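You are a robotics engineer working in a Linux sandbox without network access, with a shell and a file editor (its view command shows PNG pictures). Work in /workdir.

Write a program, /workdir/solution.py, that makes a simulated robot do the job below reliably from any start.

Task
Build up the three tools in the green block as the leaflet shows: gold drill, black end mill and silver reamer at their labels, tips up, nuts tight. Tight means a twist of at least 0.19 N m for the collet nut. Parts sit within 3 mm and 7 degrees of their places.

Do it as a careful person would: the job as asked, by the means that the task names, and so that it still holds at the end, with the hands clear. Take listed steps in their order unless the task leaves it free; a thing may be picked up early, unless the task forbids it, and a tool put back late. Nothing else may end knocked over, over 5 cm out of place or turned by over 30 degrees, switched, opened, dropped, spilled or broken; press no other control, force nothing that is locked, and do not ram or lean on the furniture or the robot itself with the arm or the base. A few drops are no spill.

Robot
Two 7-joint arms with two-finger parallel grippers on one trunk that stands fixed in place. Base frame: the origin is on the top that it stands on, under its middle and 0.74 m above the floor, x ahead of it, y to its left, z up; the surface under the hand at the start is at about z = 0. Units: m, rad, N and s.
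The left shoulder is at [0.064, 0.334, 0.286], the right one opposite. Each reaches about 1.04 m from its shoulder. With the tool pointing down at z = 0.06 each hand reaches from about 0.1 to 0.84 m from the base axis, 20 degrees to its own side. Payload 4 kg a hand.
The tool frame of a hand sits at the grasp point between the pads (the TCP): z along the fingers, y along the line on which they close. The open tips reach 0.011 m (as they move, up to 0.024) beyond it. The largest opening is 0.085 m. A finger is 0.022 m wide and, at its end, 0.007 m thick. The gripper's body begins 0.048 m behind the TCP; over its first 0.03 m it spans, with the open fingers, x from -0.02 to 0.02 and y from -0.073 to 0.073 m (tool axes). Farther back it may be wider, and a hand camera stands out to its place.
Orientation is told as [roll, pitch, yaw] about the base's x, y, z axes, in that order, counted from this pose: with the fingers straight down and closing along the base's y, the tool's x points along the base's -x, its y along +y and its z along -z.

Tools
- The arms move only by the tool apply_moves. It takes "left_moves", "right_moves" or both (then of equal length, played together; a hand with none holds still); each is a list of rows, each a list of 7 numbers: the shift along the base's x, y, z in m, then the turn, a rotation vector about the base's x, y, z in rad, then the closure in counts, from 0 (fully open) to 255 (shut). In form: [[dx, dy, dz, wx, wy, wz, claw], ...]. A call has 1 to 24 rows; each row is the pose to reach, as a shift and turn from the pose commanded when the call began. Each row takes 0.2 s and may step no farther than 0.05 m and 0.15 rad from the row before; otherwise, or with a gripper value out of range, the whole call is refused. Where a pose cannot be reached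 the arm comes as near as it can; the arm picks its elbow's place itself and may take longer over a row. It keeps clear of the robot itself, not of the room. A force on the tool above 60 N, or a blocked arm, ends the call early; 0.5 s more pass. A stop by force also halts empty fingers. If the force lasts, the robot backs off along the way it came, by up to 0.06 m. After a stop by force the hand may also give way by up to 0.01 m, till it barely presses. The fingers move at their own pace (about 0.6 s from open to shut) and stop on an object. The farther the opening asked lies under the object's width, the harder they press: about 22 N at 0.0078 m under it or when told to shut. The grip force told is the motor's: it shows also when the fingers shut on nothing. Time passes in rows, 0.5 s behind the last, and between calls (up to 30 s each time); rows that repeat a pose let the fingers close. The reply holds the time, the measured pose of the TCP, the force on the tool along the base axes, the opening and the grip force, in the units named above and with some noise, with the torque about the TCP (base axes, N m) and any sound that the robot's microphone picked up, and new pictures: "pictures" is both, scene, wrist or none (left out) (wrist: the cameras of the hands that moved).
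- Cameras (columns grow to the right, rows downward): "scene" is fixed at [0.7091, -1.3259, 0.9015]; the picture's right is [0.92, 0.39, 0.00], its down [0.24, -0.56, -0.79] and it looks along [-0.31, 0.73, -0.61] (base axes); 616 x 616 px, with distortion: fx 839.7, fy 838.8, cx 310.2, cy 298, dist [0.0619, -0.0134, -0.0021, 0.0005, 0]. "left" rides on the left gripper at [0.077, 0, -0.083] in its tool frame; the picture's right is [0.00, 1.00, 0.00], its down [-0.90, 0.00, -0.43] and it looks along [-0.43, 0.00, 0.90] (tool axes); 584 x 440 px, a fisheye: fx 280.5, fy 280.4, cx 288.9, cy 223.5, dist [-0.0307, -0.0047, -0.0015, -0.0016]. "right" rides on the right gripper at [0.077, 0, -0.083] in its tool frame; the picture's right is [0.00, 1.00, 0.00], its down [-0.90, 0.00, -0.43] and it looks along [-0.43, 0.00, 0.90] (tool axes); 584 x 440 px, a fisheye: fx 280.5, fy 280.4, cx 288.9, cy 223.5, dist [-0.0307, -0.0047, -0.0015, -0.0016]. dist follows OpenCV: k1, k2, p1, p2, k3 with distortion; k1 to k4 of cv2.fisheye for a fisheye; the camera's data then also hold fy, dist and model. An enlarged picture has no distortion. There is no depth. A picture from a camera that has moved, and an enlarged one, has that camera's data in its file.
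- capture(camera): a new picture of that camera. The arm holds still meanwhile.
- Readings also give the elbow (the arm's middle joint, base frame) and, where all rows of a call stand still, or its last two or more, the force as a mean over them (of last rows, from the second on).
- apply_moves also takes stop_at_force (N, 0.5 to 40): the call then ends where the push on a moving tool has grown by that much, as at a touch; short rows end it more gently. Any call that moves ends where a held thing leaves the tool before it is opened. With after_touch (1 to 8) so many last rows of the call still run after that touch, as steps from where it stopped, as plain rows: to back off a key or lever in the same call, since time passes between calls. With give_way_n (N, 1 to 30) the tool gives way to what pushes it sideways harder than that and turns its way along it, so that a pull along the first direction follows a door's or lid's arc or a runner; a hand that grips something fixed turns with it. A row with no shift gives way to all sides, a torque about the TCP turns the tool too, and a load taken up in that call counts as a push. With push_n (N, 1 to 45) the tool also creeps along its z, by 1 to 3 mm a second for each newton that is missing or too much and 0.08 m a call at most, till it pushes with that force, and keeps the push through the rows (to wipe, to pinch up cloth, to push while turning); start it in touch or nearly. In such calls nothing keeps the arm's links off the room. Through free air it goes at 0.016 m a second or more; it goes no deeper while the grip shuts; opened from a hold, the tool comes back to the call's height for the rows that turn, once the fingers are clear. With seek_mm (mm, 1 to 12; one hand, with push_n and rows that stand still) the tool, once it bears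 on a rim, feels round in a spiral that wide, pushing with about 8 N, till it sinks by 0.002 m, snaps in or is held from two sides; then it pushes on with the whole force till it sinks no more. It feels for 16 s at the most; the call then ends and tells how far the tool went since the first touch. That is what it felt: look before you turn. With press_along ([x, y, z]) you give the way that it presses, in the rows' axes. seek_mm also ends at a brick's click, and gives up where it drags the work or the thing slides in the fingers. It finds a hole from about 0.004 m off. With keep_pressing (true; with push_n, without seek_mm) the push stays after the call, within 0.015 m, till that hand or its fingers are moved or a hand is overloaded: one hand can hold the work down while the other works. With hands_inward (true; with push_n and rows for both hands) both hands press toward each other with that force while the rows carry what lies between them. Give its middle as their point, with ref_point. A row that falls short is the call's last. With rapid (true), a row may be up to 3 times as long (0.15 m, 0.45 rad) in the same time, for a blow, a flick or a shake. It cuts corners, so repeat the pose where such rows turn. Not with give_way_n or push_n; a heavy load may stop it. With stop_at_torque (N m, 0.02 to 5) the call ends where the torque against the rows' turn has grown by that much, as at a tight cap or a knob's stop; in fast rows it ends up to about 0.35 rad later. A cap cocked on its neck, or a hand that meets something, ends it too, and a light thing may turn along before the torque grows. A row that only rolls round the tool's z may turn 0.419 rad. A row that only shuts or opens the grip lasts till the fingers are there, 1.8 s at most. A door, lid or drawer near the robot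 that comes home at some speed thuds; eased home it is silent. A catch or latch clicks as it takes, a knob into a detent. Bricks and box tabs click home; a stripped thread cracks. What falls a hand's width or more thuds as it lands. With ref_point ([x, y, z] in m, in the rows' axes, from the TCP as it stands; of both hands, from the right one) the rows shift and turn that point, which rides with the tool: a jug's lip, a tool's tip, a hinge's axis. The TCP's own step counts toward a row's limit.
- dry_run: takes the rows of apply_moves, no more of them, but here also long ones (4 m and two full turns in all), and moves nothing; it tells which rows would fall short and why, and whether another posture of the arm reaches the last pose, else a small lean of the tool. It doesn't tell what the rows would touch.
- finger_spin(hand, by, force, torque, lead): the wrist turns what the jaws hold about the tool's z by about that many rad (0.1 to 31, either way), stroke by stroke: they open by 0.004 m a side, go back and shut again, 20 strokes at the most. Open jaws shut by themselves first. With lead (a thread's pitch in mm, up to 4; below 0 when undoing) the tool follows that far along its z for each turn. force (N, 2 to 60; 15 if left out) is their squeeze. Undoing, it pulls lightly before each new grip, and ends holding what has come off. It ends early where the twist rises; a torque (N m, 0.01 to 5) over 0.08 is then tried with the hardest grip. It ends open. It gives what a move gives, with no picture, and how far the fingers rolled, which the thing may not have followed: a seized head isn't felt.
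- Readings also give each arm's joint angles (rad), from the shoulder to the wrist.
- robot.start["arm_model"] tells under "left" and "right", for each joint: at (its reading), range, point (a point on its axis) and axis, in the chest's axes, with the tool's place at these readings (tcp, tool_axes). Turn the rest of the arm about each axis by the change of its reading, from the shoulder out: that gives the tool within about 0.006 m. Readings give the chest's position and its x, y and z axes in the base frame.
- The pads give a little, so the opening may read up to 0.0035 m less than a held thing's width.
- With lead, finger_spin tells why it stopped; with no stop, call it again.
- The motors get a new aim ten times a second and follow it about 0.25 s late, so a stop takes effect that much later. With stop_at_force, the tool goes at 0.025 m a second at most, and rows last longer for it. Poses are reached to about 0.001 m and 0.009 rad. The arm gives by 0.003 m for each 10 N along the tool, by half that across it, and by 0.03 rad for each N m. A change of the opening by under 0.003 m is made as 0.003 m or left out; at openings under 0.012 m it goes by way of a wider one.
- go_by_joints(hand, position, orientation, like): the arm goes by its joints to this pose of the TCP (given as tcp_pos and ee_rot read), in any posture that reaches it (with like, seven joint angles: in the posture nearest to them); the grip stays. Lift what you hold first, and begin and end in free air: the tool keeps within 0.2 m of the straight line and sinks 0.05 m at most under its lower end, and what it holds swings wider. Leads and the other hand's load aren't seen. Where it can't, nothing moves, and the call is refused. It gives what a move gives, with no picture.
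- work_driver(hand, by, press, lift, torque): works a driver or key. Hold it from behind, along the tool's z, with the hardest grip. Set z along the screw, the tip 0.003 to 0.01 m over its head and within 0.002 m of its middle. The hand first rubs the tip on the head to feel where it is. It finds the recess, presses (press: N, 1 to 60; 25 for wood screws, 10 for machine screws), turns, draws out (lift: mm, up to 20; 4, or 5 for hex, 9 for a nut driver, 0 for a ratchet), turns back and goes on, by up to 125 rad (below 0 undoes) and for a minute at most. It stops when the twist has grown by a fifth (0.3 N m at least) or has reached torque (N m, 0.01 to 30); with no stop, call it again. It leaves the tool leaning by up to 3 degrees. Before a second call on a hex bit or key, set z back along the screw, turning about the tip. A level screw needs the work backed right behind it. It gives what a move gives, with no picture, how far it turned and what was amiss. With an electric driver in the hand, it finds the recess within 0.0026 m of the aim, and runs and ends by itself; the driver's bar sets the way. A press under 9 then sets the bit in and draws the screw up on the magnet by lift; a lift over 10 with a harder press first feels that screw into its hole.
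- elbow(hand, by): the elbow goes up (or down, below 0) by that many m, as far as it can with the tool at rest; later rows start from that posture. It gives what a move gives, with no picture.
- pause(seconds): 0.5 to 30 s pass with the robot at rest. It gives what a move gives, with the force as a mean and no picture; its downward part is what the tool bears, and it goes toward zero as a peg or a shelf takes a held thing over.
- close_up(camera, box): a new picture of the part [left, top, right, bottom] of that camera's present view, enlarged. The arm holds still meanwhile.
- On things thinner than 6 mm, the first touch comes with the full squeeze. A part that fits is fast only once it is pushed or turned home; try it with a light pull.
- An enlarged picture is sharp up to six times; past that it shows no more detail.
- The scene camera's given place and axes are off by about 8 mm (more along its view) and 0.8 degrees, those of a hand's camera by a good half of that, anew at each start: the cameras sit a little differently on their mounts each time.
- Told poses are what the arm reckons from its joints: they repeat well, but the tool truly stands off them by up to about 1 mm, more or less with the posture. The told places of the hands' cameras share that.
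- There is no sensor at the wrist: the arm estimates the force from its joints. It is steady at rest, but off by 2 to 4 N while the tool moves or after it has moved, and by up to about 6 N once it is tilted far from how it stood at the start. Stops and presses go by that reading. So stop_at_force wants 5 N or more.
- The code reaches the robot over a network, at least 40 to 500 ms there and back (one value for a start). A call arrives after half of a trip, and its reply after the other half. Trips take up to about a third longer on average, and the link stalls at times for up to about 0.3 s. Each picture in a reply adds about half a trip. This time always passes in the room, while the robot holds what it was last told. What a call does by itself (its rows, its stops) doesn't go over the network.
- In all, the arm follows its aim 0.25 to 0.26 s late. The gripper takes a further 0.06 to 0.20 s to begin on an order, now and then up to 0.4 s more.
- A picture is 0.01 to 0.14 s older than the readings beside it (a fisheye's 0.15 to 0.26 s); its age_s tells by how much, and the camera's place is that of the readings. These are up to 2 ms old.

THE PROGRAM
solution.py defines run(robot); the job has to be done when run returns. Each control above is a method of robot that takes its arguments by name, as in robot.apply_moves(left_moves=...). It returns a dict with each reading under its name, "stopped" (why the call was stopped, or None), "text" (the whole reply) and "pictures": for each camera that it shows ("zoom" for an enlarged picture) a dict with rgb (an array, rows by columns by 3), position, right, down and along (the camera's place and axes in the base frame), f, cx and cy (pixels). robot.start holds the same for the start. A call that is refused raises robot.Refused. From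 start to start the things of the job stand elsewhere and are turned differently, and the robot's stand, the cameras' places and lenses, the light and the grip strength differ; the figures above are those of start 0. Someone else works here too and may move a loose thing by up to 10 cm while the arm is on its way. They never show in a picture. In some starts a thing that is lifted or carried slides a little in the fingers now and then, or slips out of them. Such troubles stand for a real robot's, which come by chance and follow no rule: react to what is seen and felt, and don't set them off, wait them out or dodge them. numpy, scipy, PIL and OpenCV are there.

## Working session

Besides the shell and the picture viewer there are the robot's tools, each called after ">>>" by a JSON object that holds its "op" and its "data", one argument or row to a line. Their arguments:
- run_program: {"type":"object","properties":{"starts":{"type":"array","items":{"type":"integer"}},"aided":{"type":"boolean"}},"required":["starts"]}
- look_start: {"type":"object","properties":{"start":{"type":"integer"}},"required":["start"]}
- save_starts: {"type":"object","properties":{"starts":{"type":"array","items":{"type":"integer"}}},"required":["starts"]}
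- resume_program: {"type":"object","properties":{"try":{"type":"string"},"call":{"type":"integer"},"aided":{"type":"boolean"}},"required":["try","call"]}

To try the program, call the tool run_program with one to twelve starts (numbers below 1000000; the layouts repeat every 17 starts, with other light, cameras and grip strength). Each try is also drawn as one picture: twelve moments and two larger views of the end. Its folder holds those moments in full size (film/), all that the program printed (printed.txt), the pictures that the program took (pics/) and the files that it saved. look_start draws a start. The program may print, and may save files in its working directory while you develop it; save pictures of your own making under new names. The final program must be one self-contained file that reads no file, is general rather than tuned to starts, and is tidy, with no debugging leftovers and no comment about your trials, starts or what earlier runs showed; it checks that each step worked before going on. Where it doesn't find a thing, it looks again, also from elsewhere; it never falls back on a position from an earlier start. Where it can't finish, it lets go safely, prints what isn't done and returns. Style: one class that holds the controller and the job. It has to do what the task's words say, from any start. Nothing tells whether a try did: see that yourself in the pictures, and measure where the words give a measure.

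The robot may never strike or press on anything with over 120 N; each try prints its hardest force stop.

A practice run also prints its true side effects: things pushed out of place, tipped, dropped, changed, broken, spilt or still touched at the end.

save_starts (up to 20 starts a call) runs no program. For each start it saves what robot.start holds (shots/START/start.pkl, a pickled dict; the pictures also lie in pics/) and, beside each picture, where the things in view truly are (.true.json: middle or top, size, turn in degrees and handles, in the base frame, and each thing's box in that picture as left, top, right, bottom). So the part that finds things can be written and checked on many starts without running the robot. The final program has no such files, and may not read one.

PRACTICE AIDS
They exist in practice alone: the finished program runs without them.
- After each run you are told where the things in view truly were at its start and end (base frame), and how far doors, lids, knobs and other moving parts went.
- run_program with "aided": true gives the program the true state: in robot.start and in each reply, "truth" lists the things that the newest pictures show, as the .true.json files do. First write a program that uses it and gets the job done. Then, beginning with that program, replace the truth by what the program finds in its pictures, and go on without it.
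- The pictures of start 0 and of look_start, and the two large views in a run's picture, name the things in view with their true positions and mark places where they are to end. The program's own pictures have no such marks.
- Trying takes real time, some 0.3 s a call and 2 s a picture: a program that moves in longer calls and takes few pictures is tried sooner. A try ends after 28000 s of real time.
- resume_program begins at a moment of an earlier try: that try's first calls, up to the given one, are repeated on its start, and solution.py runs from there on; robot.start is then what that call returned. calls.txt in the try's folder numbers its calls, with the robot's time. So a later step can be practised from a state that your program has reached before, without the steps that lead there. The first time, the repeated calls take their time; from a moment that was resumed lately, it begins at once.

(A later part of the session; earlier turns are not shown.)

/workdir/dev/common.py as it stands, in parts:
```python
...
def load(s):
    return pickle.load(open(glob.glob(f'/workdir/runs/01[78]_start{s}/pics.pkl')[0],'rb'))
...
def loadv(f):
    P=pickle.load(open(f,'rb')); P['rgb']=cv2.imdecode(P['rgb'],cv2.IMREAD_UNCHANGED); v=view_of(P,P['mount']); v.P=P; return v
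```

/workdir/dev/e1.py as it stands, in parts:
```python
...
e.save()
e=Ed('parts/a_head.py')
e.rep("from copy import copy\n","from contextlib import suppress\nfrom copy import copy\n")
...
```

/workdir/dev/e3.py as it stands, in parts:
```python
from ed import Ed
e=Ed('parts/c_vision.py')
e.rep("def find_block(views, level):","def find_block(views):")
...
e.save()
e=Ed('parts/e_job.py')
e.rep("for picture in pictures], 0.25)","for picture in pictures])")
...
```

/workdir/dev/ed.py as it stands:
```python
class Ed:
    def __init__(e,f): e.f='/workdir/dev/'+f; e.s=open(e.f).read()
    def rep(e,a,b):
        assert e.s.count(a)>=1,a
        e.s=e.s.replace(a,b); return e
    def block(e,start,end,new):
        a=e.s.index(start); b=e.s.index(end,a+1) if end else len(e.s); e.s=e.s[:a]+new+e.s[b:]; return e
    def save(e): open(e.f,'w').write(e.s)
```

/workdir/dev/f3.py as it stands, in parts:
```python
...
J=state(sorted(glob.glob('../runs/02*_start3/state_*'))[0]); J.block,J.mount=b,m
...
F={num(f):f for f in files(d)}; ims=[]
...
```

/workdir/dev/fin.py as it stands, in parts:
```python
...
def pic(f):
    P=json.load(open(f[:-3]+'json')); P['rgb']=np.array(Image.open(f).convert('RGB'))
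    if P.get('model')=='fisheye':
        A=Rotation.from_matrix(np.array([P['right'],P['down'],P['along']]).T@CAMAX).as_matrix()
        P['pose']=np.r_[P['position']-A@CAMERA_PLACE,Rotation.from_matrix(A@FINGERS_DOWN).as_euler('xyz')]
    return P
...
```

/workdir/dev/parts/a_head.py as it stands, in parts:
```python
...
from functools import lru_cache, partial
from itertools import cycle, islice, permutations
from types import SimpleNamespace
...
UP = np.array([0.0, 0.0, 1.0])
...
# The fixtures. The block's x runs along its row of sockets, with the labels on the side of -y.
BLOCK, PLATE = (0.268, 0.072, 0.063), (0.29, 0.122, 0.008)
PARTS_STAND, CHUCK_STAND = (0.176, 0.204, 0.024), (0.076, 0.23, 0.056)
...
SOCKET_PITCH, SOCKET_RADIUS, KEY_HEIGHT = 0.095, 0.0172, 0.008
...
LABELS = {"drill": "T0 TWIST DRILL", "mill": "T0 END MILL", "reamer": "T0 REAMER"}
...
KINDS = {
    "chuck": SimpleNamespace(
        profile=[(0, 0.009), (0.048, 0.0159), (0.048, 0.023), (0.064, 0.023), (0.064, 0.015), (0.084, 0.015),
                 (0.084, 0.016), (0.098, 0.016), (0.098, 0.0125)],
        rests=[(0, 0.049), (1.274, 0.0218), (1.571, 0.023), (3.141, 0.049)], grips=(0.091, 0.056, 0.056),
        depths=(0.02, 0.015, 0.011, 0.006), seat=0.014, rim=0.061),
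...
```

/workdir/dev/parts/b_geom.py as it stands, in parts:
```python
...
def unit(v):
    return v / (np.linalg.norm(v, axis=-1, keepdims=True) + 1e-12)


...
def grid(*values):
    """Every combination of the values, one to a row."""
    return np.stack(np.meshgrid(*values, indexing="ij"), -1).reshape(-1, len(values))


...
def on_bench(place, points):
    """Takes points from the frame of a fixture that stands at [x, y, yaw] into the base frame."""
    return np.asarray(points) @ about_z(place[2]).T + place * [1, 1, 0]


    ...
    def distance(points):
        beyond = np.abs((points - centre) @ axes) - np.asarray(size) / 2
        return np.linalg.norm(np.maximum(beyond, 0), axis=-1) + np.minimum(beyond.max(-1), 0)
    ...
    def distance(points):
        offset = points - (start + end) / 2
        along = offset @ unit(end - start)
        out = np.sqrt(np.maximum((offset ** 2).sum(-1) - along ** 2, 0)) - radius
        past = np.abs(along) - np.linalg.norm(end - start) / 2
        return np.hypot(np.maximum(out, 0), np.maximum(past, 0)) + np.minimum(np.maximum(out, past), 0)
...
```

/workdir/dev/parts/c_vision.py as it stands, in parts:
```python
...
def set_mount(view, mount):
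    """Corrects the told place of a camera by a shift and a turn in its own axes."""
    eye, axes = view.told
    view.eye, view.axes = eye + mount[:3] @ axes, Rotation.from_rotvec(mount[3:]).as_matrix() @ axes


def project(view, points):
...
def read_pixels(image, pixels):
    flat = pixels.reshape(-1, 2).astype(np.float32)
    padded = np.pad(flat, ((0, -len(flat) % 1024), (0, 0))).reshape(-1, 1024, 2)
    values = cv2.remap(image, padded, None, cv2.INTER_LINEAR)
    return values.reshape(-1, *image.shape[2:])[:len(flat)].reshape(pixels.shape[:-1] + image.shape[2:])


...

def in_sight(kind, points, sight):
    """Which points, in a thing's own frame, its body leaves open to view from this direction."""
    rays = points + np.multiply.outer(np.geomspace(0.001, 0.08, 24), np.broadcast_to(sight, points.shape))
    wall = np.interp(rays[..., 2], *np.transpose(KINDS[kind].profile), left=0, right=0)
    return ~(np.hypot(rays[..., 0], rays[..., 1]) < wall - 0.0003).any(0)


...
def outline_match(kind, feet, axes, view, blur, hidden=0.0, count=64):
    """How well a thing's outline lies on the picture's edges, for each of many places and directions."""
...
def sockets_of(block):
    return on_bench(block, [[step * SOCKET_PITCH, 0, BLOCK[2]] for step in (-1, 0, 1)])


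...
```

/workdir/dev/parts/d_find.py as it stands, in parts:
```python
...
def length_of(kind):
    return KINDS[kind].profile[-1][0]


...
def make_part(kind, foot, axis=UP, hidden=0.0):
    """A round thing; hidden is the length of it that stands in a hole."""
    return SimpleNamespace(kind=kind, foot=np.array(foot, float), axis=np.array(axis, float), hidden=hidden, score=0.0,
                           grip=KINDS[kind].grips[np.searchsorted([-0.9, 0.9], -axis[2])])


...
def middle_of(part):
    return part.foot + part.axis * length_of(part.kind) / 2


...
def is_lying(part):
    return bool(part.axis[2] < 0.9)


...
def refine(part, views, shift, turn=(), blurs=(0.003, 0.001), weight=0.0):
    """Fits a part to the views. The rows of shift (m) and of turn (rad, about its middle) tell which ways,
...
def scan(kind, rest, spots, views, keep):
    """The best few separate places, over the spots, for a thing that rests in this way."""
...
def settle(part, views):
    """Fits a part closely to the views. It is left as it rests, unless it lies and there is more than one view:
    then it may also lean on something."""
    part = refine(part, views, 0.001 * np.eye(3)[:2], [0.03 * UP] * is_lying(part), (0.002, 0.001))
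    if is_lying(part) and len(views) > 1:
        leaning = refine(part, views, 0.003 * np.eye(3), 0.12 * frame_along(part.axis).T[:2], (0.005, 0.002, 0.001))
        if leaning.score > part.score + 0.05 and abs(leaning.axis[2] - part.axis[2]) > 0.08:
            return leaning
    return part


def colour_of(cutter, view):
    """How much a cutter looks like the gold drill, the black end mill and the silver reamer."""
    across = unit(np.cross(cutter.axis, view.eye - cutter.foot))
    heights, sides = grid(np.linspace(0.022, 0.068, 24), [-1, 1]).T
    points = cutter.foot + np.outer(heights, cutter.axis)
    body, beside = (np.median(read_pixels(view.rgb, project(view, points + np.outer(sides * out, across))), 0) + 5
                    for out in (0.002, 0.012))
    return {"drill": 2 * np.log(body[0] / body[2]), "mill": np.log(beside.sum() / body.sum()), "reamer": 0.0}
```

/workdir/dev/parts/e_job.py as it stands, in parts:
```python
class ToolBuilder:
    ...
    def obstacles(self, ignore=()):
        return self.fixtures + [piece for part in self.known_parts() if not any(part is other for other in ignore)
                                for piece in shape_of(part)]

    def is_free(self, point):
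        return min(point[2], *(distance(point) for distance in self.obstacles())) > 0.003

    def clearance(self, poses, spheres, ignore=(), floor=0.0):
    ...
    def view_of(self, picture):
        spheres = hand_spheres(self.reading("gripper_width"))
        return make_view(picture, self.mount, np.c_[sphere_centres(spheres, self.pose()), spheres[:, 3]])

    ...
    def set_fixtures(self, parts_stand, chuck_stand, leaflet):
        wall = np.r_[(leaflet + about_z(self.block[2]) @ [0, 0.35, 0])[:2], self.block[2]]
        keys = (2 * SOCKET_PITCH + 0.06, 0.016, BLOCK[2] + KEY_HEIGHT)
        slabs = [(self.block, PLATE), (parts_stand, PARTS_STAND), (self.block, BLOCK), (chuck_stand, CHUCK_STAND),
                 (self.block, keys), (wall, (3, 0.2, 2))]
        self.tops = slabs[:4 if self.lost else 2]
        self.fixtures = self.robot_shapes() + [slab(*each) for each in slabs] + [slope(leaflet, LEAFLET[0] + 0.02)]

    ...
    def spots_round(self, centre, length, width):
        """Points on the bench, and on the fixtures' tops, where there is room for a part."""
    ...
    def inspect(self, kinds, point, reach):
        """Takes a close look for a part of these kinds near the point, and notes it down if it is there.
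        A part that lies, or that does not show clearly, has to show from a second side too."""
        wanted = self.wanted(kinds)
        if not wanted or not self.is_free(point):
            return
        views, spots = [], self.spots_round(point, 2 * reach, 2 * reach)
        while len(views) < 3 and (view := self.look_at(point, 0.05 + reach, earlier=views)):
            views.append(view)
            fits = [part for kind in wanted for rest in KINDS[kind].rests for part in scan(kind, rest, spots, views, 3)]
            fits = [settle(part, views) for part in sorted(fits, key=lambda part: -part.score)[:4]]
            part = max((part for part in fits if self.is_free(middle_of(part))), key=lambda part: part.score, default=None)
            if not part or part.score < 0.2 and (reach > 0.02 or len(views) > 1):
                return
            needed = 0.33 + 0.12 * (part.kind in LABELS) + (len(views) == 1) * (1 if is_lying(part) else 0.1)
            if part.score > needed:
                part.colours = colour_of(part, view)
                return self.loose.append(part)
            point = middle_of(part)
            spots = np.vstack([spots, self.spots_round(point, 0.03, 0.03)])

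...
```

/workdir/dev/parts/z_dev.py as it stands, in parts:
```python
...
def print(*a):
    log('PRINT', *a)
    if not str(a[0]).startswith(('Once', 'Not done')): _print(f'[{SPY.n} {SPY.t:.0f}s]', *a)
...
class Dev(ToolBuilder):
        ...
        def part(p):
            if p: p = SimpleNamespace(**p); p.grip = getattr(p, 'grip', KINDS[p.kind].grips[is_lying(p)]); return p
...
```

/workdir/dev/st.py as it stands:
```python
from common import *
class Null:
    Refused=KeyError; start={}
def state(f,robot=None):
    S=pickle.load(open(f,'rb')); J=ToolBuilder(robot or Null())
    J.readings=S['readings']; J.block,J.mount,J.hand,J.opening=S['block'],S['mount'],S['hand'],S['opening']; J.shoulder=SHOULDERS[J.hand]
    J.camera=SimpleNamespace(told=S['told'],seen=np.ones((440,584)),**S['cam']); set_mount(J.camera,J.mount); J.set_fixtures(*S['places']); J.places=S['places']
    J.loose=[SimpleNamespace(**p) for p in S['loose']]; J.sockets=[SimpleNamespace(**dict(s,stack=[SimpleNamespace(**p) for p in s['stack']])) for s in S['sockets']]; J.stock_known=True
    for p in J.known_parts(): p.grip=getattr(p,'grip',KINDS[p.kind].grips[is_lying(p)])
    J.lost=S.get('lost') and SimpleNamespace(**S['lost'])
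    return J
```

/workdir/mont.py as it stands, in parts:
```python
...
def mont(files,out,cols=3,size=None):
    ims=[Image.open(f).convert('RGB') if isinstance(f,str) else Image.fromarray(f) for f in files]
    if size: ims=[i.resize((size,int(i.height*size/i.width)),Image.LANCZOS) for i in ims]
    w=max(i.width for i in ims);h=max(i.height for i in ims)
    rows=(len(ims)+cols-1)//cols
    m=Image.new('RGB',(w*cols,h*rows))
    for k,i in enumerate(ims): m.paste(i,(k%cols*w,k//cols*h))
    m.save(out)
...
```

```bash
cd /workdir/dev; python3 - <<'E'
from ed import Ed
e=Ed('parts/d_find.py')
e.rep("        if leaning.score > part.score + 0.05 and abs(leaning.axis[2] - part.axis[2]) > 0.08:\n",
"        least_lean = 0.2 if part.kind in LABELS else 0.08  # flutes make a cutter seem to lean a little\n        if leaning.score > part.score + 0.05 and abs(leaning.axis[2] - part.axis[2]) > least_lean:\n")
e.rep('''def colour_of(cutter, view):
    """How much a cutter looks like the gold drill, the black end mill and the silver reamer."""
    across = unit(np.cross(cutter.axis, view.eye - cutter.foot))
    heights, sides = grid(np.linspace(0.022, 0.068, 24), [-1, 1]).T
    points = cutter.foot + np.outer(heights, cutter.axis)
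    body, beside = (np.median(read_pixels(view.rgb, project(view, points + np.outer(sides * out, across))), 0) + 5
                    for out in (0.002, 0.012))
    return {"drill": 2 * np.log(body[0] / body[2]), "mill": np.log(beside.sum() / body.sum()), "reamer": 0.0}
''','''def strip_of(cutter, view, heights, sides):
    """The picture's colours at these heights on a cutter, and so far to the side of its axis."""
    across = unit(np.cross(cutter.axis, view.eye - cutter.foot))
    points = cutter.foot + np.outer(heights, cutter.axis)[:, None] + np.outer(sides, across)
    return read_pixels(cv2.GaussianBlur(view.rgb.astype(np.float32), (0, 0), 1), project(view, points)) + 5


def colour_of(cutter, view):
    """How much a cutter looks like the gold drill, the black end mill and the silver reamer."""
    body, beside = (np.median(strip_of(cutter, view, np.linspace(0.022, 0.068, 24), [-out, out]), axis=(0, 1))
                    for out in (0.002, 0.012))
    return {"drill": 2 * np.log(body[0] / body[2]), "mill": np.log(beside.sum() / body.sum()), "reamer": 0.0}


def flutes_ahead(cutter, view):
    """Above 0 where the fluted half of a cutter, which changes along its length, is the one that its axis points to."""
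    heights = np.linspace(0.1, 0.9, 120) * length_of(cutter.kind)
    strip = np.log(strip_of(cutter, view, heights, np.linspace(-0.004, 0.004, 17)).mean(-1) + 15)
    behind, ahead = ((strip[6:] - strip[:-6]) ** 2).reshape(2, -1).mean(-1) + 1e-6
    return np.log(ahead / behind)
''').save()
e=Ed('parts/e_job.py')
e.rep('''    def is_free(self, point):
        return min(point[2], *(distance(point) for distance in self.obstacles())) > 0.003
''','''    def room_at(self, point):
        return min(point[2], *(distance(point) for distance in self.obstacles()))

    def has_room(self, part):
        """Whether a part can be where it seems to be, without sinking into something."""
        return self.room_at(middle_of(part)) > min(height for _, height in KINDS[part.kind].rests) - 0.003
''')
e.rep("if not wanted or not self.is_free(point):","if not wanted or self.room_at(point) < 0.003:")
e.rep("part = max((part for part in fits if self.is_free(middle_of(part))), key=lambda part: part.score, default=None)","part = max(filter(self.has_room, fits), key=lambda part: part.score, default=None)")
e.rep('''        keys = (2 * SOCKET_PITCH + 0.06, 0.016, BLOCK[2] + KEY_HEIGHT)
        slabs = [(self.block, PLATE), (parts_stand, PARTS_STAND), (self.block, BLOCK), (chuck_stand, CHUCK_STAND),
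                 (self.block, keys), (wall, (3, 0.2, 2))]
''','''        slabs = [(self.block, PLATE), (parts_stand, PARTS_STAND), (self.block, BLOCK), (chuck_stand, CHUCK_STAND),
                 (wall, (3, 0.2, 2)), *((np.r_[socket[:2], self.block[2]], KEYS) for socket in sockets_of(self.block))]
''').save()
e=Ed('parts/a_head.py')
e.rep("BLOCK, PLATE = (0.268, 0.072, 0.063), (0.29, 0.122, 0.008)","BLOCK, PLATE, KEYS = (0.268, 0.072, 0.063), (0.29, 0.122, 0.008), (0.06, 0.016, 0.071)").save()
E
cat > f5.py <<'E'
from f3 import *
def aim(n):
    P=json.load(open(F[n][:-3]+'json')); e=np.array(P['position']); r=np.array([P['right'],P['down'],P['along']]).T@[(292-P['cx'])/P['f'],(292-P['cy'])/P['f'],1]; return e+r*(0.02-e[2])/r[2]
ns=[n for n in sorted(F) if n>560 and 'zoom' in F[n]]; G=[]
for n in ns:
    if G and np.linalg.norm(aim(n)-aim(G[-1][-1]))<.03 and len(G[-1])<3: G[-1].append(n)
    else: G.append([n])
G=[g for g in G if len(g)>1 and np.linalg.norm(aim(g[0])[:2]-[.337,.59])>.05 and min(np.linalg.norm((aim(g[0])-k.foot)[:2]) for k in known)>.03]; print(len(G)); J.loose=list(known)
for g in G[int(sys.argv[1])::2]:
    V=[view_of(pic(F[n]),m) for n in g]; spots=J.spots_round(aim(g[0]),.06,.06); row=[]
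    if not len(spots): continue
    for kind in ('collet','nut','reamer'):
        fits=[p for r in KINDS[kind].rests for p in scan(kind,r,spots,V,3)]; fits=[settle(p,V) for p in sorted(fits,key=lambda p:-p.score)[:4]]
        p=max(filter(J.has_room,fits),key=lambda p:p.score,default=None)
        if p and p.score>.28: row.append((kind,round(float(p.score),2),'lying' if is_lying(p) else 'up',*([np.round([flutes_ahead(p,v) for v in V],1)] if kind=='reamer' else [])))
    if row: print(g,aim(g[0]).round(2),row,flush=True)
E
(python3 f5.py 0 > /tmp/o0.txt & python3 f5.py 1 > /tmp/o1.txt; wait); cat /tmp/o0.txt /tmp/o1.txt
```

```text
72
[587, 589] [0.35 0.41 0.02] [('reamer', 0.35, 'up', array([-2.3, -5.5], dtype=float32))]
[620, 622, 624] [0.43 0.32 0.02] [('reamer', 0.33, 'up', array([-2.7, -2.2, -6.8], dtype=float32))]
[661, 663, 665] [0.41 0.31 0.02] [('reamer', 0.35, 'up', array([-3. , -1.9, -6.5], dtype=float32))]
[692, 697] [0.39 0.27 0.02] [('nut', 0.33, 'lying')]
[770, 772] [0.19 0.12 0.02] [('collet', 0.3, 'lying'), ('reamer', 0.37, 'lying', array([-1.8, -2.1], dtype=float32))]
[796, 799] [0.44 0.33 0.02] [('reamer', 0.35, 'lying', array([-7.1, -1. ], dtype=float32))]
[834, 836] [0.42 0.31 0.02] [('reamer', 0.39, 'up', array([-5.9, -3.3], dtype=float32))]
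[931, 933] [0.19 0.11 0.02] [('reamer', 0.32, 'lying', array([-1.6, -1.8], dtype=float32))]
[963, 966] [0.42 0.32 0.02] [('reamer', 0.35, 'lying', array([-5.1, -5.6], dtype=float32))]
[995, 997] [0.36 0.41 0.02] [('reamer', 0.33, 'up', array([-3.8, -2.9], dtype=float32))]
[1084, 1086] [0.43 0.32 0.02] [('reamer', 0.28, 'up', array([-2.1, -3.5], dtype=float32))]
[1139, 1142, 1145] [0.16 0.2  0.02] [('reamer', 0.33, 'up', array([-3.5, -1.7, -5.6], dtype=float32))]
[1211, 1213, 1218] [0.23 0.14 0.02] [('reamer', 0.37, 'lying', array([-5.4, -3.6, -7. ], dtype=float32))]
[1248, 1250] [0.19 0.12 0.02] [('reamer', 0.29, 'lying', array([-0.8, -2.4], dtype=float32))]
[1282, 1284] [0.38 0.28 0.02] [('reamer', 0.32, 'lying', array([-1.2, -3.8], dtype=float32))]
[1312, 1316, 1320] [0.18 0.23 0.02] [('reamer', 0.34, 'lying', array([-0.4,  0. , -3. ], dtype=float32))]
[1449, 1451] [0.19 0.11 0.02] [('reamer', 0.31, 'lying', array([-0., -1.], dtype=float32))]
[1474, 1476] [0.35 0.41 0.02] [('reamer', 0.29, 'up', array([-3.1, -5. ], dtype=float32))]
[1511, 1513] [0.15 0.17 0.02] [('reamer', 0.31, 'lying', array([-2.9, -2. ], dtype=float32))]
[1620, 1622, 1624] [0.43 0.32 0.02] [('reamer', 0.34, 'up', array([-2.9, -2.1, -7.1], dtype=float32))]
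[1661, 1663] [0.41 0.31 0.02] [('reamer', 0.37, 'lying', array([-5.7, -8.2], dtype=float32))]
[1681, 1684, 1687] [0.16 0.2  0.02] [('reamer', 0.33, 'up', array([-3.3, -1.9, -6.6], dtype=float32))]
[1806, 1810] [0.24 0.13 0.02] [('nut', 0.32, 'lying'), ('reamer', 0.45, 'lying', array([-5.6, -6.7], dtype=float32))]
[1869, 1871] [0.23 0.13 0.02] [('reamer', 0.44, 'lying', array([-4.9, -4. ], dtype=float32))]
[1895, 1897] [0.43 0.32 0.02] [('reamer', 0.37, 'up', array([-4. , -4.9], dtype=float32))]
[1911, 1913] [0.19 0.13 0.02] [('reamer', 0.29, 'lying', array([-0.3, -1.3], dtype=float32))]
[1940, 1942, 1944] [0.36 0.41 0.02] [('reamer', 0.35, 'up', array([-3.8, -2.4, -5.5], dtype=float32))]
[1959, 1961] [0.15 0.17 0.02] [('reamer', 0.38, 'lying', array([-3.4, -1.9], dtype=float32))]
[2060, 2065] [0.25 0.15 0.02] [('nut', 0.3, 'lying'), ('reamer', 0.45, 'lying', array([4.8, 0.1], dtype=float32))]
[2085, 2089] [0.24 0.14 0.02] [('nut', 0.3, 'lying'), ('reamer', 0.44, 'lying', array([-5.6, -6.8], dtype=float32))]
[2155, 2157, 2159] [0.43 0.32 0.02] [('reamer', 0.33, 'up', array([-2.8, -2.2, -7.2], dtype=float32))]
[2193, 2195, 2197] [0.41 0.31 0.02] [('reamer', 0.35, 'up', array([-2.9, -2.4, -5.9], dtype=float32))]
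72
[606, 608, 613] [0.24 0.14 0.02] [('reamer', 0.38, 'lying', array([-5.5, -3.9, -7. ], dtype=float32))]
[642, 644] [0.2  0.13 0.02] [('reamer', 0.35, 'lying', array([-3.6, -3.2], dtype=float32))]
[676, 679] [0.18 0.22 0.02] [('nut', 0.32, 'lying'), ('reamer', 0.44, 'lying', array([-7.3, -6.8], dtype=float32))]
[748, 752, 757] [0.24 0.13 0.02] [('reamer', 0.42, 'lying', array([-4.3, -2.7, -4.7], dtype=float32))]
[783, 785] [0.18 0.09 0.02] [('reamer', 0.36, 'lying', array([-1.7, -2.4], dtype=float32))]
[850, 852, 854] [0.36 0.41 0.02] [('reamer', 0.3, 'up', array([-4. , -3.3, -1.9], dtype=float32))]
[918, 920] [0.23 0.13 0.02] [('reamer', 0.44, 'lying', array([-4.9, -3.9], dtype=float32))]
[942, 944, 948] [0.25 0.15 0.02] [('reamer', 0.31, 'up', array([-3.6, -3.1, -1.9], dtype=float32))]
[982, 984] [0.19 0.13 0.02] [('reamer', 0.39, 'lying', array([-4.2, -5.1], dtype=float32))]
[1068, 1073, 1078] [0.25 0.15 0.02] [('reamer', 0.36, 'lying', array([-1.4, -2.7, -0.9], dtype=float32))]
[1102, 1104, 1106] [0.42 0.31 0.02] [('reamer', 0.35, 'up', array([-2.8, -2. , -6.5], dtype=float32))]
[1131, 1133] [0.23 0.14 0.02] [('reamer', 0.45, 'lying', array([-4.7, -4.2], dtype=float32))]
[1153, 1155] [0.17 0.21 0.02] [('nut', 0.35, 'lying'), ('reamer', 0.48, 'lying', array([-4.2, -4.6], dtype=float32))]
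[1225, 1227, 1229] [0.43 0.32 0.02] [('reamer', 0.33, 'up', array([-2.7, -2.2, -6.7], dtype=float32))]
[1266, 1268, 1270] [0.41 0.31 0.02] [('reamer', 0.34, 'up', array([-2.9, -2.4, -5.6], dtype=float32))]
[1300, 1302] [0.2  0.13 0.02] [('reamer', 0.36, 'lying', array([-3.6, -3. ], dtype=float32))]
[1379, 1383] [0.24 0.13 0.02] [('nut', 0.33, 'lying'), ('reamer', 0.45, 'lying', array([-5.7, -6.7], dtype=float32))]
[1436, 1438] [0.23 0.13 0.02] [('reamer', 0.46, 'lying', array([-4.8, -3.9], dtype=float32))]
[1460, 1462] [0.25 0.15 0.02] [('reamer', 0.38, 'lying', array([-4.2, -4.7], dtype=float32))]
[1610, 1612] [0.23 0.14 0.02] [('reamer', 0.43, 'lying', array([-4.7, -4.2], dtype=float32))]
[1671, 1673] [0.17 0.21 0.02] [('nut', 0.33, 'lying'), ('reamer', 0.41, 'up', array([-1.9, -3.8], dtype=float32))]
[1751, 1755] [0.23 0.13 0.02] [('nut', 0.31, 'lying'), ('reamer', 0.44, 'lying', array([-5.1, -6.7], dtype=float32))]
[1881, 1883] [0.19 0.11 0.02] [('reamer', 0.28, 'lying', array([ 0.1, -0.9], dtype=float32))]
[1922, 1924] [0.25 0.15 0.02] [('reamer', 0.35, 'lying', array([-4.3, -4.5], dtype=float32))]
[2141, 2143, 2148] [0.23 0.14 0.02] [('reamer', 0.37, 'lying', array([-6. , -3.7, -7. ], dtype=float32))]
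[2207, 2210] [0.18 0.23 0.02] [('nut', 0.36, 'lying'), ('reamer', 0.42, 'lying', array([-7.9, -6.8], dtype=float32))]
```

```bash
cd /workdir/dev; python3 - <<'E'
from ed import Ed
e=Ed('parts/c_vision.py')
e.rep('''def in_sight(kind''','''def blank_edges(view, slabs):
    """Marks the edges of boxes on the bench as unseen, so that they are not taken for the outline of a part."""
    corners = grid([-0.5, 0.5], [-0.5, 0.5], [0, 1])
    edges = np.array([np.linspace(*ends, 12) for ends in combinations(corners, 2) if sum(ends[0] != ends[1]) == 1])
    for place, size in slabs:
        lines = project(view, on_bench(place, edges * size)).astype(np.int32)
        cv2.polylines(view.seen, list(lines), False, 0, round(0.004 * view.focal[0] / view.eye[2]))
    return view


def in_sight(kind''').save()
Ed('parts/a_head.py').rep("import cycle, islice","import combinations, cycle, islice").save()
E
sed -i 's/V=\[view_of(pic(F\[n\]),m) for n in g\];/V=[blank_edges(view_of(pic(F[n]),m),J.tops) for n in g];/; s/p.score>.28/p.score>.25/; s/,\*(\[np.round(\[flutes_ahead(p,v) for v in V\],1)\] if kind==.reamer. else \[\]))/)/' f5.py
(python3 f5.py 0 > /tmp/o0.txt & python3 f5.py 1 > /tmp/o1.txt; wait); cat /tmp/o0.txt /tmp/o1.txt | sed 's/^\[[0-9, ]*\] //' | sort | awk '{printf "%s; ", $0}'
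```

```text
72; 72; [0.16 0.2  0.02] [('reamer', 0.27, 'up')]; [0.16 0.2  0.02] [('reamer', 0.27, 'up')]; [0.17 0.21 0.02] [('reamer', 0.38, 'up')]; [0.17 0.21 0.02] [('reamer', 0.38, 'up')]; [0.18 0.09 0.02] [('collet', 0.28, 'lying')]; [0.18 0.22 0.02] [('reamer', 0.34, 'up')]; [0.18 0.23 0.02] [('reamer', 0.3, 'up')]; [0.18 0.23 0.02] [('reamer', 0.39, 'up')]; [0.19 0.12 0.02] [('collet', 0.26, 'lying')]; [0.19 0.12 0.02] [('collet', 0.27, 'lying')]; [0.2  0.13 0.02] [('reamer', 0.26, 'up')]; [0.2  0.13 0.02] [('reamer', 0.27, 'up')]; [0.23 0.13 0.02] [('reamer', 0.3, 'up')]; [0.23 0.13 0.02] [('reamer', 0.3, 'up')]; [0.23 0.13 0.02] [('reamer', 0.31, 'up')]; [0.23 0.13 0.02] [('reamer', 0.33, 'up')]; [0.23 0.14 0.02] [('reamer', 0.28, 'up')]; [0.23 0.14 0.02] [('reamer', 0.29, 'up')]; [0.23 0.14 0.02] [('reamer', 0.3, 'up')]; [0.23 0.14 0.02] [('reamer', 0.31, 'up')]; [0.24 0.13 0.02] [('reamer', 0.32, 'up')]; [0.24 0.13 0.02] [('reamer', 0.32, 'up')]; [0.24 0.13 0.02] [('reamer', 0.34, 'up')]; [0.24 0.14 0.02] [('reamer', 0.28, 'up')]; [0.24 0.14 0.02] [('reamer', 0.33, 'up')]; [0.25 0.15 0.02] [('reamer', 0.3, 'up')]; [0.25 0.15 0.02] [('reamer', 0.3, 'up')]; [0.25 0.15 0.02] [('reamer', 0.31, 'up')]; [0.25 0.15 0.02] [('reamer', 0.31, 'up')]; [0.25 0.15 0.02] [('reamer', 0.32, 'up')]; [0.25 0.15 0.02] [('reamer', 0.32, 'up')]; [0.25 0.15 0.02] [('reamer', 0.33, 'up')]; [0.35 0.41 0.02] [('reamer', 0.3, 'up')]; [0.35 0.41 0.02] [('reamer', 0.32, 'up')]; [0.36 0.41 0.02] [('reamer', 0.29, 'up')]; [0.36 0.41 0.02] [('reamer', 0.32, 'up')]; [0.36 0.41 0.02] [('reamer', 0.32, 'up')]; [0.41 0.31 0.02] [('reamer', 0.3, 'up')]; [0.41 0.31 0.02] [('reamer', 0.32, 'up')]; [0.41 0.31 0.02] [('reamer', 0.32, 'up')]; [0.41 0.31 0.02] [('reamer', 0.33, 'up')]; [0.42 0.31 0.02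] [('reamer', 0.3, 'up')]; [0.42 0.31 0.02] [('reamer', 0.34, 'up')]; [0.42 0.32 0.02] [('reamer', 0.32, 'up')]; [0.43 0.32 0.02] [('reamer', 0.29, 'up')]; [0.43 0.32 0.02] [('reamer', 0.3, 'up')]; [0.43 0.32 0.02] [('reamer', 0.34, 'up')]; [0.43 0.32 0.02] [('reamer', 0.34, 'up')]; [0.43 0.32 0.02] [('reamer', 0.34, 'up')]; [0.43 0.32 0.02] [('reamer', 0.35, 'up')]; [0.44 0.33 0.02] [('reamer', 0.31, 'up')]; 
```

```bash
cd /workdir/dev; cat > c4.py <<'E'
from st import *
import re
for d,k,fs,p in pickle.load(open('cuts.pkl','rb')):
    J=state(sorted(glob.glob(f'../runs/{d}/state_*'))[0]); J.lost=1; J.set_fixtures(*J.places)
    V=[blank_edges(loadv(f),J.tops) for f in fs]; q=settle(make_part(k,middle_of(p)*[1,1,0]+[0,0,middle_of(p)[2]]-p.axis*length_of(k)/2,p.axis),V)
    print(k,round(float(p.score),2),round(float(q.score),2),end='; ')
print()
R={}
for d in sorted(glob.glob('../runs/02[678]_*')):
    S=sorted(glob.glob(d+'/state_*'))
    if not S: continue
    J=state(S[0]); J.lost=1; J.set_fixtures(*J.places); n0=int(S[0][-8:-4])
    for l in open(d+'/log.txt'):
        if '] inspect' in l and 'NOTHING' not in l:
            n=int(l[1:].split()[0]); f=f'{d}/v_{n:04d}.pkl'
            mid=np.array([float(a) for a in re.findall(r'-?\d+\.\d*',l.split(' mid ')[1].split(']')[0])])
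            p=min(J.loose,key=lambda p:np.linalg.norm(middle_of(p)-mid))
            if np.linalg.norm(middle_of(p)-mid)>.006 or not os.path.exists(f): continue
            a=settle(p,[loadv(f)]).score; b=settle(p,[blank_edges(loadv(f),J.tops)]).score; R.setdefault((p.kind,is_lying(p)),[]).append((a,b))
for k,x in R.items(): x=np.array(x); print(k,len(x),np.percentile(x[:,0],[0,10,50]).round(2),np.percentile(x[:,1],[0,10,50]).round(2))
E
python3 c4.py
```

```text
drill 0.4 0.34; drill 0.6 0.6; mill 0.58 0.56; mill 0.65 0.64; drill 0.62 0.59; mill 0.52 0.15; drill 0.65 0.44; reamer 0.33 0.33; mill 0.46 0.46; drill 0.46 0.46; reamer 0.34 0.34; mill 0.5 0.5; drill 0.47 0.47; reamer 0.42 0.42; drill 0.49 0.49; mill 0.53 0.53; mill 0.52 0.52; drill 0.47 0.47; reamer 0.4 0.4; reamer 0.47 0.47; mill 0.59 0.59; drill 0.47 0.47; 
('chuck', False) 54 [0.34 0.41 0.47] [0.31 0.4  0.45]
('collet', False) 71 [0.4  0.47 0.52] [0.27 0.44 0.51]
('nut', False) 85 [0.32 0.4  0.48] [0.31 0.37 0.46]
('reamer', False) 28 [0.59 0.59 0.67] [0.49 0.53 0.6 ]
('drill', False) 28 [0.58 0.59 0.61] [0.58 0.59 0.61]
('mill', False) 28 [0.61 0.62 0.64] [0.61 0.62 0.64]
('chuck', True) 5 [0.39 0.39 0.42] [0.39 0.39 0.42]
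('collet', True) 3 [0.32 0.32 0.34] [0.32 0.32 0.34]
```

```bash
cd /workdir/dev; cat > s1.py <<'E'
from st import *
import re
R={}
for d in sorted(glob.glob('../runs/02[5-9]_*'))[int(sys.argv[1])::2]:
    S=sorted(glob.glob(d+'/state_*'))
    if not S or not glob.glob(d+'/v_*'): continue
    J=state(S[0]); ns=sorted(int(f[-8:-4]) for f in glob.glob(d+'/v_*'))
    def fit(name,base,V):
        kind=KINDS[name]; rises=[0] if name in LABELS else np.arange(0,min(max(kind.rim-kind.seat,0.012),0.02),0.003)
        fits=[refine(make_part(name,base+z*UP,hidden=round(max(kind.rim-z,0),3)),V,0.0007*np.eye(3),0.02*np.eye(3)[:2],(0.002,),weight=0.01) for z in np.add(kind.seat,rises)]
        p=max(fits,key=lambda f:f.score); return p.score,p.foot[2]-kind.seat
    for l in open(d+'/log.txt'):
        if '] sight' in l:
            n=int(l[1:].split()[0]); name=l.split('sight ')[1].split()[0]; sc=float(l.split('score ')[1].split()[0])
            mid=np.array([float(a) for a in re.findall(r'-?\d+\.\d*',l.split(' mid ')[1].split(']')[0])])
            R.setdefault('present '+name,[]).append((sc,0))
            nxt={'chuck':'collet','collet':'drill','nut':None}.get(name,'nut')
            if nxt and len(R.get('absent '+nxt,[]))<20:
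                i=ns.index(n); R.setdefault('absent '+nxt,[]).append(fit(nxt,mid*[1,1,0],[loadv(f'{d}/v_{k:04d}.pkl') for k in ns[i-1:i+1]]))
        if '] labels' in l:
            n=int(l[1:].split()[0]); V=[loadv(f'{d}/v_{k:04d}.pkl') for k in ns if k<=n]
            for v in V: set_mount(v,J.mount)
            for s in sockets_of(J.block):
                W=[v for v in V if v.fisheye is None and (np.abs(project(v,s+.02*UP)-292)<150).all()][-2:]
                if len(W)==2: R.setdefault('absent chuck',[]).append(fit('chuck',s*[1,1,0],W))
for k,x in sorted(R.items()): x=np.array(x); print(k,len(x),np.percentile(x[:,0],[0,5,50,95,100]).round(2),x[x[:,0].argmax(),1].round(4), np.sort(x[:,0])[:4].round(2))
E
(python3 s1.py 0 > /tmp/o0.txt 2>&1 & python3 s1.py 1 > /tmp/o1.txt 2>&1; wait); cat /tmp/o0.txt /tmp/o1.txt | sort
```

```text
absent chuck 26 [0.04 0.04 0.22 0.28 0.29] 0.012 [0.04 0.04 0.04 0.05]
absent chuck 28 [0.03 0.04 0.23 0.28 0.28] 0.0028 [0.03 0.04 0.04 0.05]
absent collet 12 [0.31 0.36 0.47 0.53 0.55] -0.0044 [0.31 0.4  0.4  0.44]
absent collet 15 [0.41 0.42 0.46 0.56 0.57] -0.0037 [0.41 0.43 0.44 0.45]
absent drill 11 [0.24 0.24 0.28 0.37 0.41] -0.0003 [0.24 0.24 0.24 0.26]
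absent drill 9 [0.21 0.21 0.27 0.32 0.32] -0.0001 [0.21 0.22 0.25 0.26]
absent nut 6 [0.04 0.05 0.08 0.11 0.11] -0.0001 [0.04 0.07 0.08 0.09]
absent nut 9 [0.09 0.1  0.13 0.22 0.23] -0.0002 [0.09 0.11 0.12 0.12]
present chuck 12 [0.66 0.66 0.74 0.83 0.87] 0.0 [0.66 0.66 0.67 0.71]
present chuck 15 [0.68 0.68 0.74 0.8  0.83] 0.0 [0.68 0.68 0.7  0.7 ]
present collet 11 [0.53 0.54 0.63 0.69 0.72] 0.0 [0.53 0.55 0.6  0.6 ]
present collet 9 [0.56 0.56 0.63 0.74 0.75] 0.0 [0.56 0.57 0.58 0.6 ]
present drill 2 [0.68 0.68 0.72 0.75 0.75] 0.0 [0.68 0.75]
present drill 3 [0.62 0.63 0.73 0.77 0.77] 0.0 [0.62 0.73 0.77]
present mill 2 [0.75 0.75 0.76 0.78 0.78] 0.0 [0.75 0.78]
present mill 3 [0.73 0.74 0.81 0.85 0.85] 0.0 [0.73 0.81 0.85]
present nut 2 [0.52 0.52 0.53 0.54 0.54] 0.0 [0.52 0.54]
present nut 20 [0.37 0.39 0.49 0.55 0.58] 0.0 [0.37 0.39 0.43 0.44]
present reamer 2 [0.75 0.76 0.8  0.84 0.85] 0.0 [0.75 0.85]
present reamer 3 [0.73 0.74 0.83 0.83 0.83] 0.0 [0.73 0.83 0.83]
```

```bash
cd /workdir/dev; cat > s2.py <<'E'
from st import *
import re
R={}
for d in sorted(glob.glob('../runs/02[3-9]_*'))[int(sys.argv[1])::2]:
    S=sorted(glob.glob(d+'/state_*'))
    if not S or not glob.glob(d+'/v_*'): continue
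    ns=sorted(int(f[-8:-4]) for f in glob.glob(d+'/v_*'))
    def fit(name,base,V,tag):
        kind=KINDS[name]
        for hid in ((0.024,0.028,0.031) if name=='collet' else (0.035,0.0)):
            p=refine(make_part(name,base+kind.seat*UP,hidden=hid),V,0.0007*np.eye(3)[:2],weight=0.01)
            R.setdefault(f'{"collet" if name=="collet" else "cutter"} {hid} {tag}',[]).append(p.score)
    for l in open(d+'/log.txt'):
        if '] sight' in l and ' mid ' in l:
            n=int(l[1:].split()[0]); name=l.split('sight ')[1].split()[0]
            if n not in ns or name=='nut': continue
            mid=np.array([float(a) for a in re.findall(r'-?\d+\.\d*',l.split(' mid ')[1].split(']')[0])])
            i=ns.index(n); V=[loadv(f'{d}/v_{k:04d}.pkl') for k in ns[i-1:i+1]]
            nxt={'chuck':'collet','collet':'drill'}.get(name)
            if nxt: fit(nxt,mid*[1,1,0],V,'absent')
            if name!='chuck': fit(name,mid*[1,1,0],V,'present')
for k,x in sorted(R.items()): print(k,len(x),np.percentile(x,[0,5,50,95,100]).round(2))
E
(python3 s2.py 0 > /tmp/o0.txt 2>&1 & python3 s2.py 1 > /tmp/o1.txt 2>&1; wait); cat /tmp/o0.txt /tmp/o1.txt | sort
```

```text
collet 0.024 absent 24 [0.08 0.1  0.19 0.25 0.27]
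collet 0.024 absent 28 [0.07 0.11 0.19 0.31 0.42]
collet 0.024 present 15 [0.17 0.17 0.34 0.43 0.44]
collet 0.024 present 19 [0.13 0.16 0.31 0.42 0.45]
collet 0.028 absent 24 [0.09 0.1  0.2  0.29 0.32]
collet 0.028 absent 28 [0.09 0.12 0.19 0.29 0.44]
collet 0.028 present 15 [0.15 0.15 0.32 0.41 0.42]
collet 0.028 present 19 [0.1  0.1  0.28 0.4  0.47]
collet 0.031 absent 24 [0.03 0.05 0.13 0.2  0.21]
collet 0.031 absent 28 [0.03 0.06 0.13 0.26 0.28]
collet 0.031 present 15 [0.12 0.14 0.3  0.38 0.38]
collet 0.031 present 19 [0.07 0.1  0.25 0.37 0.4 ]
cutter 0.0 absent 15 [-0.02 -0.    0.1   0.2   0.27]
cutter 0.0 absent 19 [-0.    0.04  0.09  0.2   0.22]
cutter 0.0 present 12 [0.15 0.16 0.25 0.33 0.34]
cutter 0.0 present 14 [0.17 0.18 0.3  0.34 0.34]
cutter 0.035 absent 15 [0.08 0.11 0.18 0.24 0.26]
cutter 0.035 absent 19 [0.08 0.12 0.17 0.21 0.27]
cutter 0.035 present 12 [0.34 0.38 0.49 0.55 0.59]
cutter 0.035 present 14 [0.37 0.38 0.5  0.56 0.57]
```

```bash
cd /workdir; grep -h "sight collet" runs/02[5-9]*/log.txt | sed -E 's/.*score/score/; s/true.*foot/foot/; s/axis off.*//' | tr '\n' ';' | cut -c1-1300; ls runs/026_start14/o_*sight* | sed -n 5,10p; python3 - <<'E'
import glob,sys
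from PIL import Image
sys.path.insert(0,'/workdir'); from mont import mont
import numpy as np
fs=sorted(glob.glob('/workdir/runs/026_start14/o_*sight*'))[4:10]
mont([np.array(Image.open(f))[130:450,130:450] for f in fs],'/tmp/a.png',3,480)
E
```

```text
score 0.60 ERR [ 0.2 -0.9  0.9] foot 0.0894 ;score 0.65 ERR [-0.2 -0.1  1.5] foot 0.09 ;score 0.53 ERR [-0.5 -0.1  1.3] foot 0.0898 ;score 0.58 ERR [0.7 0.  0.4] foot 0.0889 ;score 0.60 ERR [0.8 0.2 0.5] foot 0.089 ;score 0.72 ERR [ 0.1 -0.4  0.7] foot 0.0892 ;score 0.65 ERR [ 0.5 -0.1  1.2] foot 0.0897 ;score 0.60 ERR [0.6 0.1 0.8] foot 0.0893 ;score 0.75 ERR [-0.7  0.1  0.9] foot 0.0894 ;score 0.63 ERR [-0.5  0.   0.1] foot 0.0886 ;score 0.65 ERR [-0.5 -0.1 -0.4] foot 0.0881 ;score 0.72 ERR [-0.2  0.3 -0.2] foot 0.0883 ;score 0.56 ERR [ 0.3 -0.5  1.1] foot 0.0896 ;score 0.70 ERR [ 0.2 -0.6  0.6] foot 0.0891 ;score 0.57 ERR [ 0.2 -0.1  0.5] foot 0.089 ;score 0.66 ERR [0.5 0.5 0.4] foot 0.0889 ;score 0.60 ERR [0.3 0.4 0.6] foot 0.0891 ;score 0.55 ERR [ 0.5 -0.   1. ] foot 0.0895 ;score 0.63 ERR [ 0.5 -0.  -0. ] foot 0.0885 ;score 0.70 ERR [0.4 0.5 0.3] foot 0.0888 ;
runs/026_start14/o_0152_sight0.jpg
runs/026_start14/o_0152_sight1.jpg
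runs/026_start14/o_0171_sight0.jpg
runs/026_start14/o_0171_sight1.jpg
runs/026_start14/o_0190_sight0.jpg
runs/026_start14/o_0190_sight1.jpg
```

View /tmp/a.png

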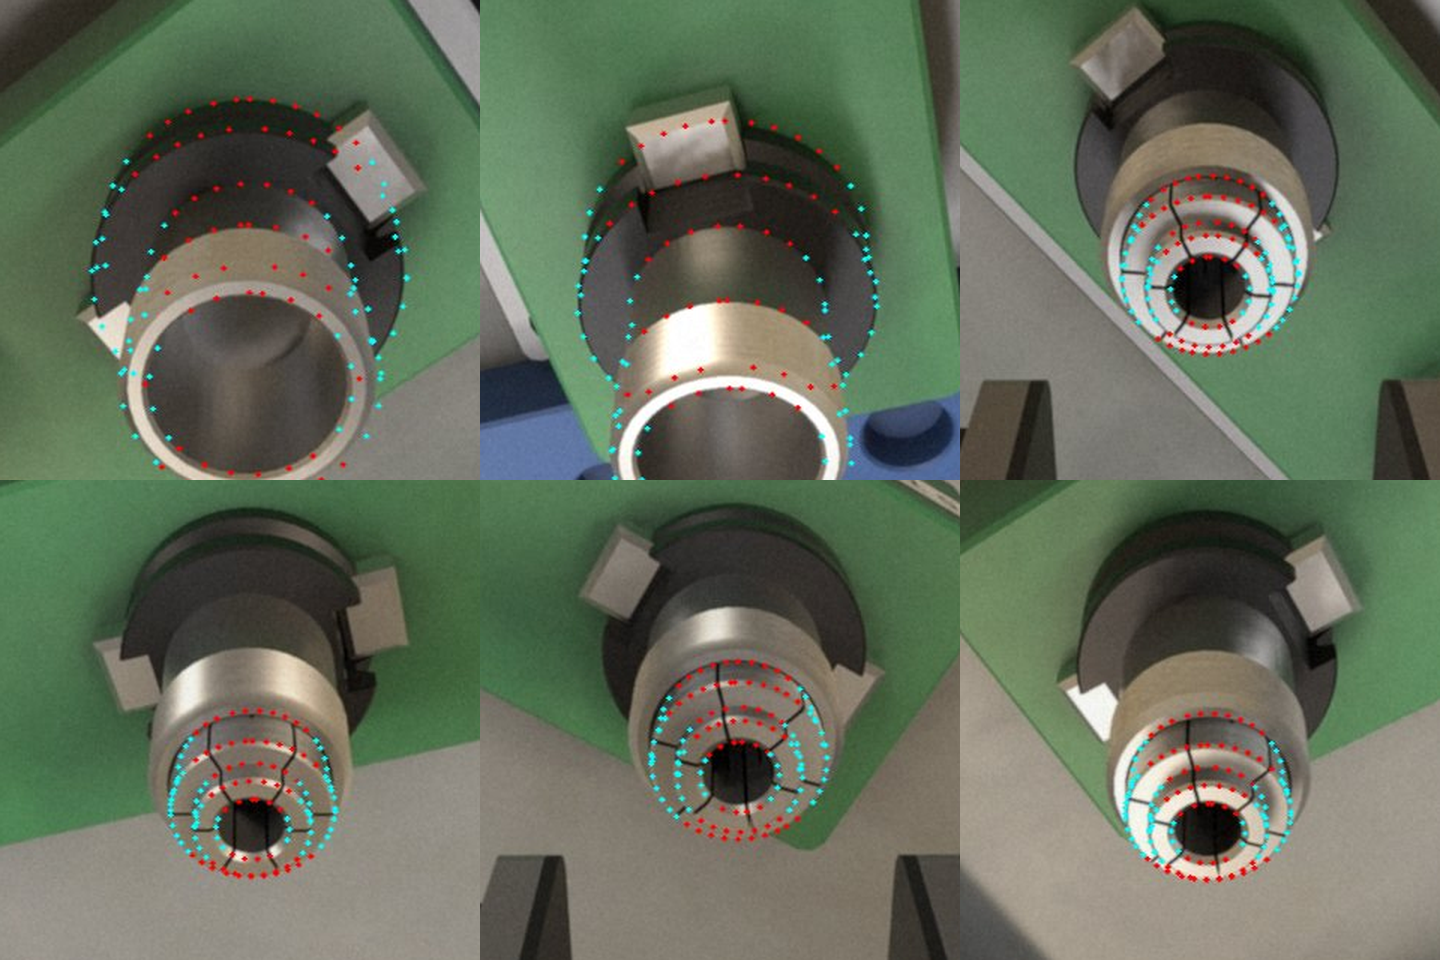

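```bash
cd /workdir/dev; python3 - <<'E'
s=open('s2.py').read()
a=s.index("        for hid in"); b=s.index("    for l in open")
s=s[:a]+'''        if name!='collet': return
        for mode in (0,1):
            fits=[refine(make_part(name,base+z*UP,hidden=0.031 if mode else round(max(kind.rim-z,0),3)),V,0.0007*np.eye(3),0.02*np.eye(3)[:2],(0.002,),weight=0.01) for z in kind.seat+np.arange(0,.02,.003)]
            p=max(fits,key=lambda f:f.score)
            R.setdefault(f'{mode} {tag} score',[]).append(p.score); R.setdefault(f'{mode} {tag} dz',[]).append(1e3*(p.foot[2]-kind.seat))
            if not mode: R.setdefault(f'{mode} {tag} neck',[]).append(np.mean([outline_match(name,p.foot[None],p.axis[None],v,.002,.031)[0] for v in V]))
'''+s[b:]
open('s3.py','w').write(s)
E
(python3 s3.py 0 > /tmp/o0.txt 2>&1 & python3 s3.py 1 > /tmp/o1.txt 2>&1; wait); cat /tmp/o0.txt /tmp/o1.txt | sort
```

```text
0 absent dz 24 [-4.9  -4.76 -2.26  8.57 15.32]
0 absent dz 28 [-4.4  -3.3  -0.22  6.   11.17]
0 absent neck 24 [-0.08 -0.01  0.14  0.18  0.2 ]
0 absent neck 28 [-0.08 -0.01  0.14  0.27  0.43]
0 absent score 24 [0.15 0.19 0.45 0.55 0.57]
0 absent score 28 [0.15 0.2  0.34 0.54 0.69]
0 present dz 15 [0.52 0.55 1.15 2.9  2.9 ]
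0 present dz 19 [0.21 0.25 1.45 5.87 8.2 ]
0 present neck 15 [0.15 0.16 0.44 0.64 0.65]
0 present neck 19 [0.04 0.09 0.43 0.55 0.58]
0 present score 15 [0.26 0.29 0.58 0.73 0.75]
0 present score 19 [0.21 0.24 0.55 0.66 0.72]
1 absent dz 24 [-4.34 -3.   -0.41 14.36 18.24]
1 absent dz 28 [-4.77 -1.45  0.14 11.96 17.93]
1 absent score 24 [0.07 0.1  0.23 0.33 0.37]
1 absent score 28 [0.03 0.09 0.24 0.4  0.47]
1 present dz 15 [-0.14  0.04  0.95  2.05  3.  ]
1 present dz 19 [-0.49 -0.08  1.02  3.2   5.18]
1 present score 15 [0.17 0.18 0.45 0.65 0.68]
1 present score 19 [0.11 0.14 0.45 0.57 0.61]
```

```bash
cd /workdir/dev; sed -i "s/02\[3-9\]/02[5-9]/" s3.py; (python3 s3.py 0 > /tmp/o0.txt 2>&1 & python3 s3.py 1 > /tmp/o1.txt 2>&1; wait); cat /tmp/o0.txt /tmp/o1.txt | sort
```

```text
0 absent dz 12 [-4.4  -3.8  -2.67 -0.49 -0.14]
0 absent dz 15 [-4.9  -4.86 -2.95 -1.6  -1.25]
0 absent neck 12 [0.   0.05 0.15 0.17 0.17]
0 absent neck 15 [0.   0.08 0.16 0.18 0.2 ]
0 absent score 12 [0.31 0.36 0.47 0.53 0.55]
0 absent score 15 [0.41 0.42 0.46 0.56 0.57]
0 present dz 11 [0.21 0.23 1.28 1.88 1.99]
0 present dz 9 [0.52 0.64 1.11 1.61 1.62]
0 present neck 11 [0.42 0.42 0.49 0.56 0.58]
0 present neck 9 [0.41 0.41 0.49 0.64 0.65]
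0 present score 11 [0.53 0.54 0.63 0.69 0.72]
0 present score 9 [0.57 0.57 0.63 0.73 0.75]
1 absent dz 12 [-4.77 -3.01 -0.62  1.59  3.2 ]
1 absent dz 15 [-4.34 -3.4  -0.97  0.12  0.5 ]
1 absent score 12 [0.23 0.23 0.25 0.34 0.34]
1 absent score 15 [0.19 0.19 0.24 0.34 0.37]
1 present dz 11 [-0.49  0.02  1.02  1.85  1.85]
1 present dz 9 [0.2  0.45 1.11 1.61 1.64]
1 present score 11 [0.43 0.44 0.51 0.59 0.61]
1 present score 9 [0.41 0.42 0.53 0.66 0.68]
```

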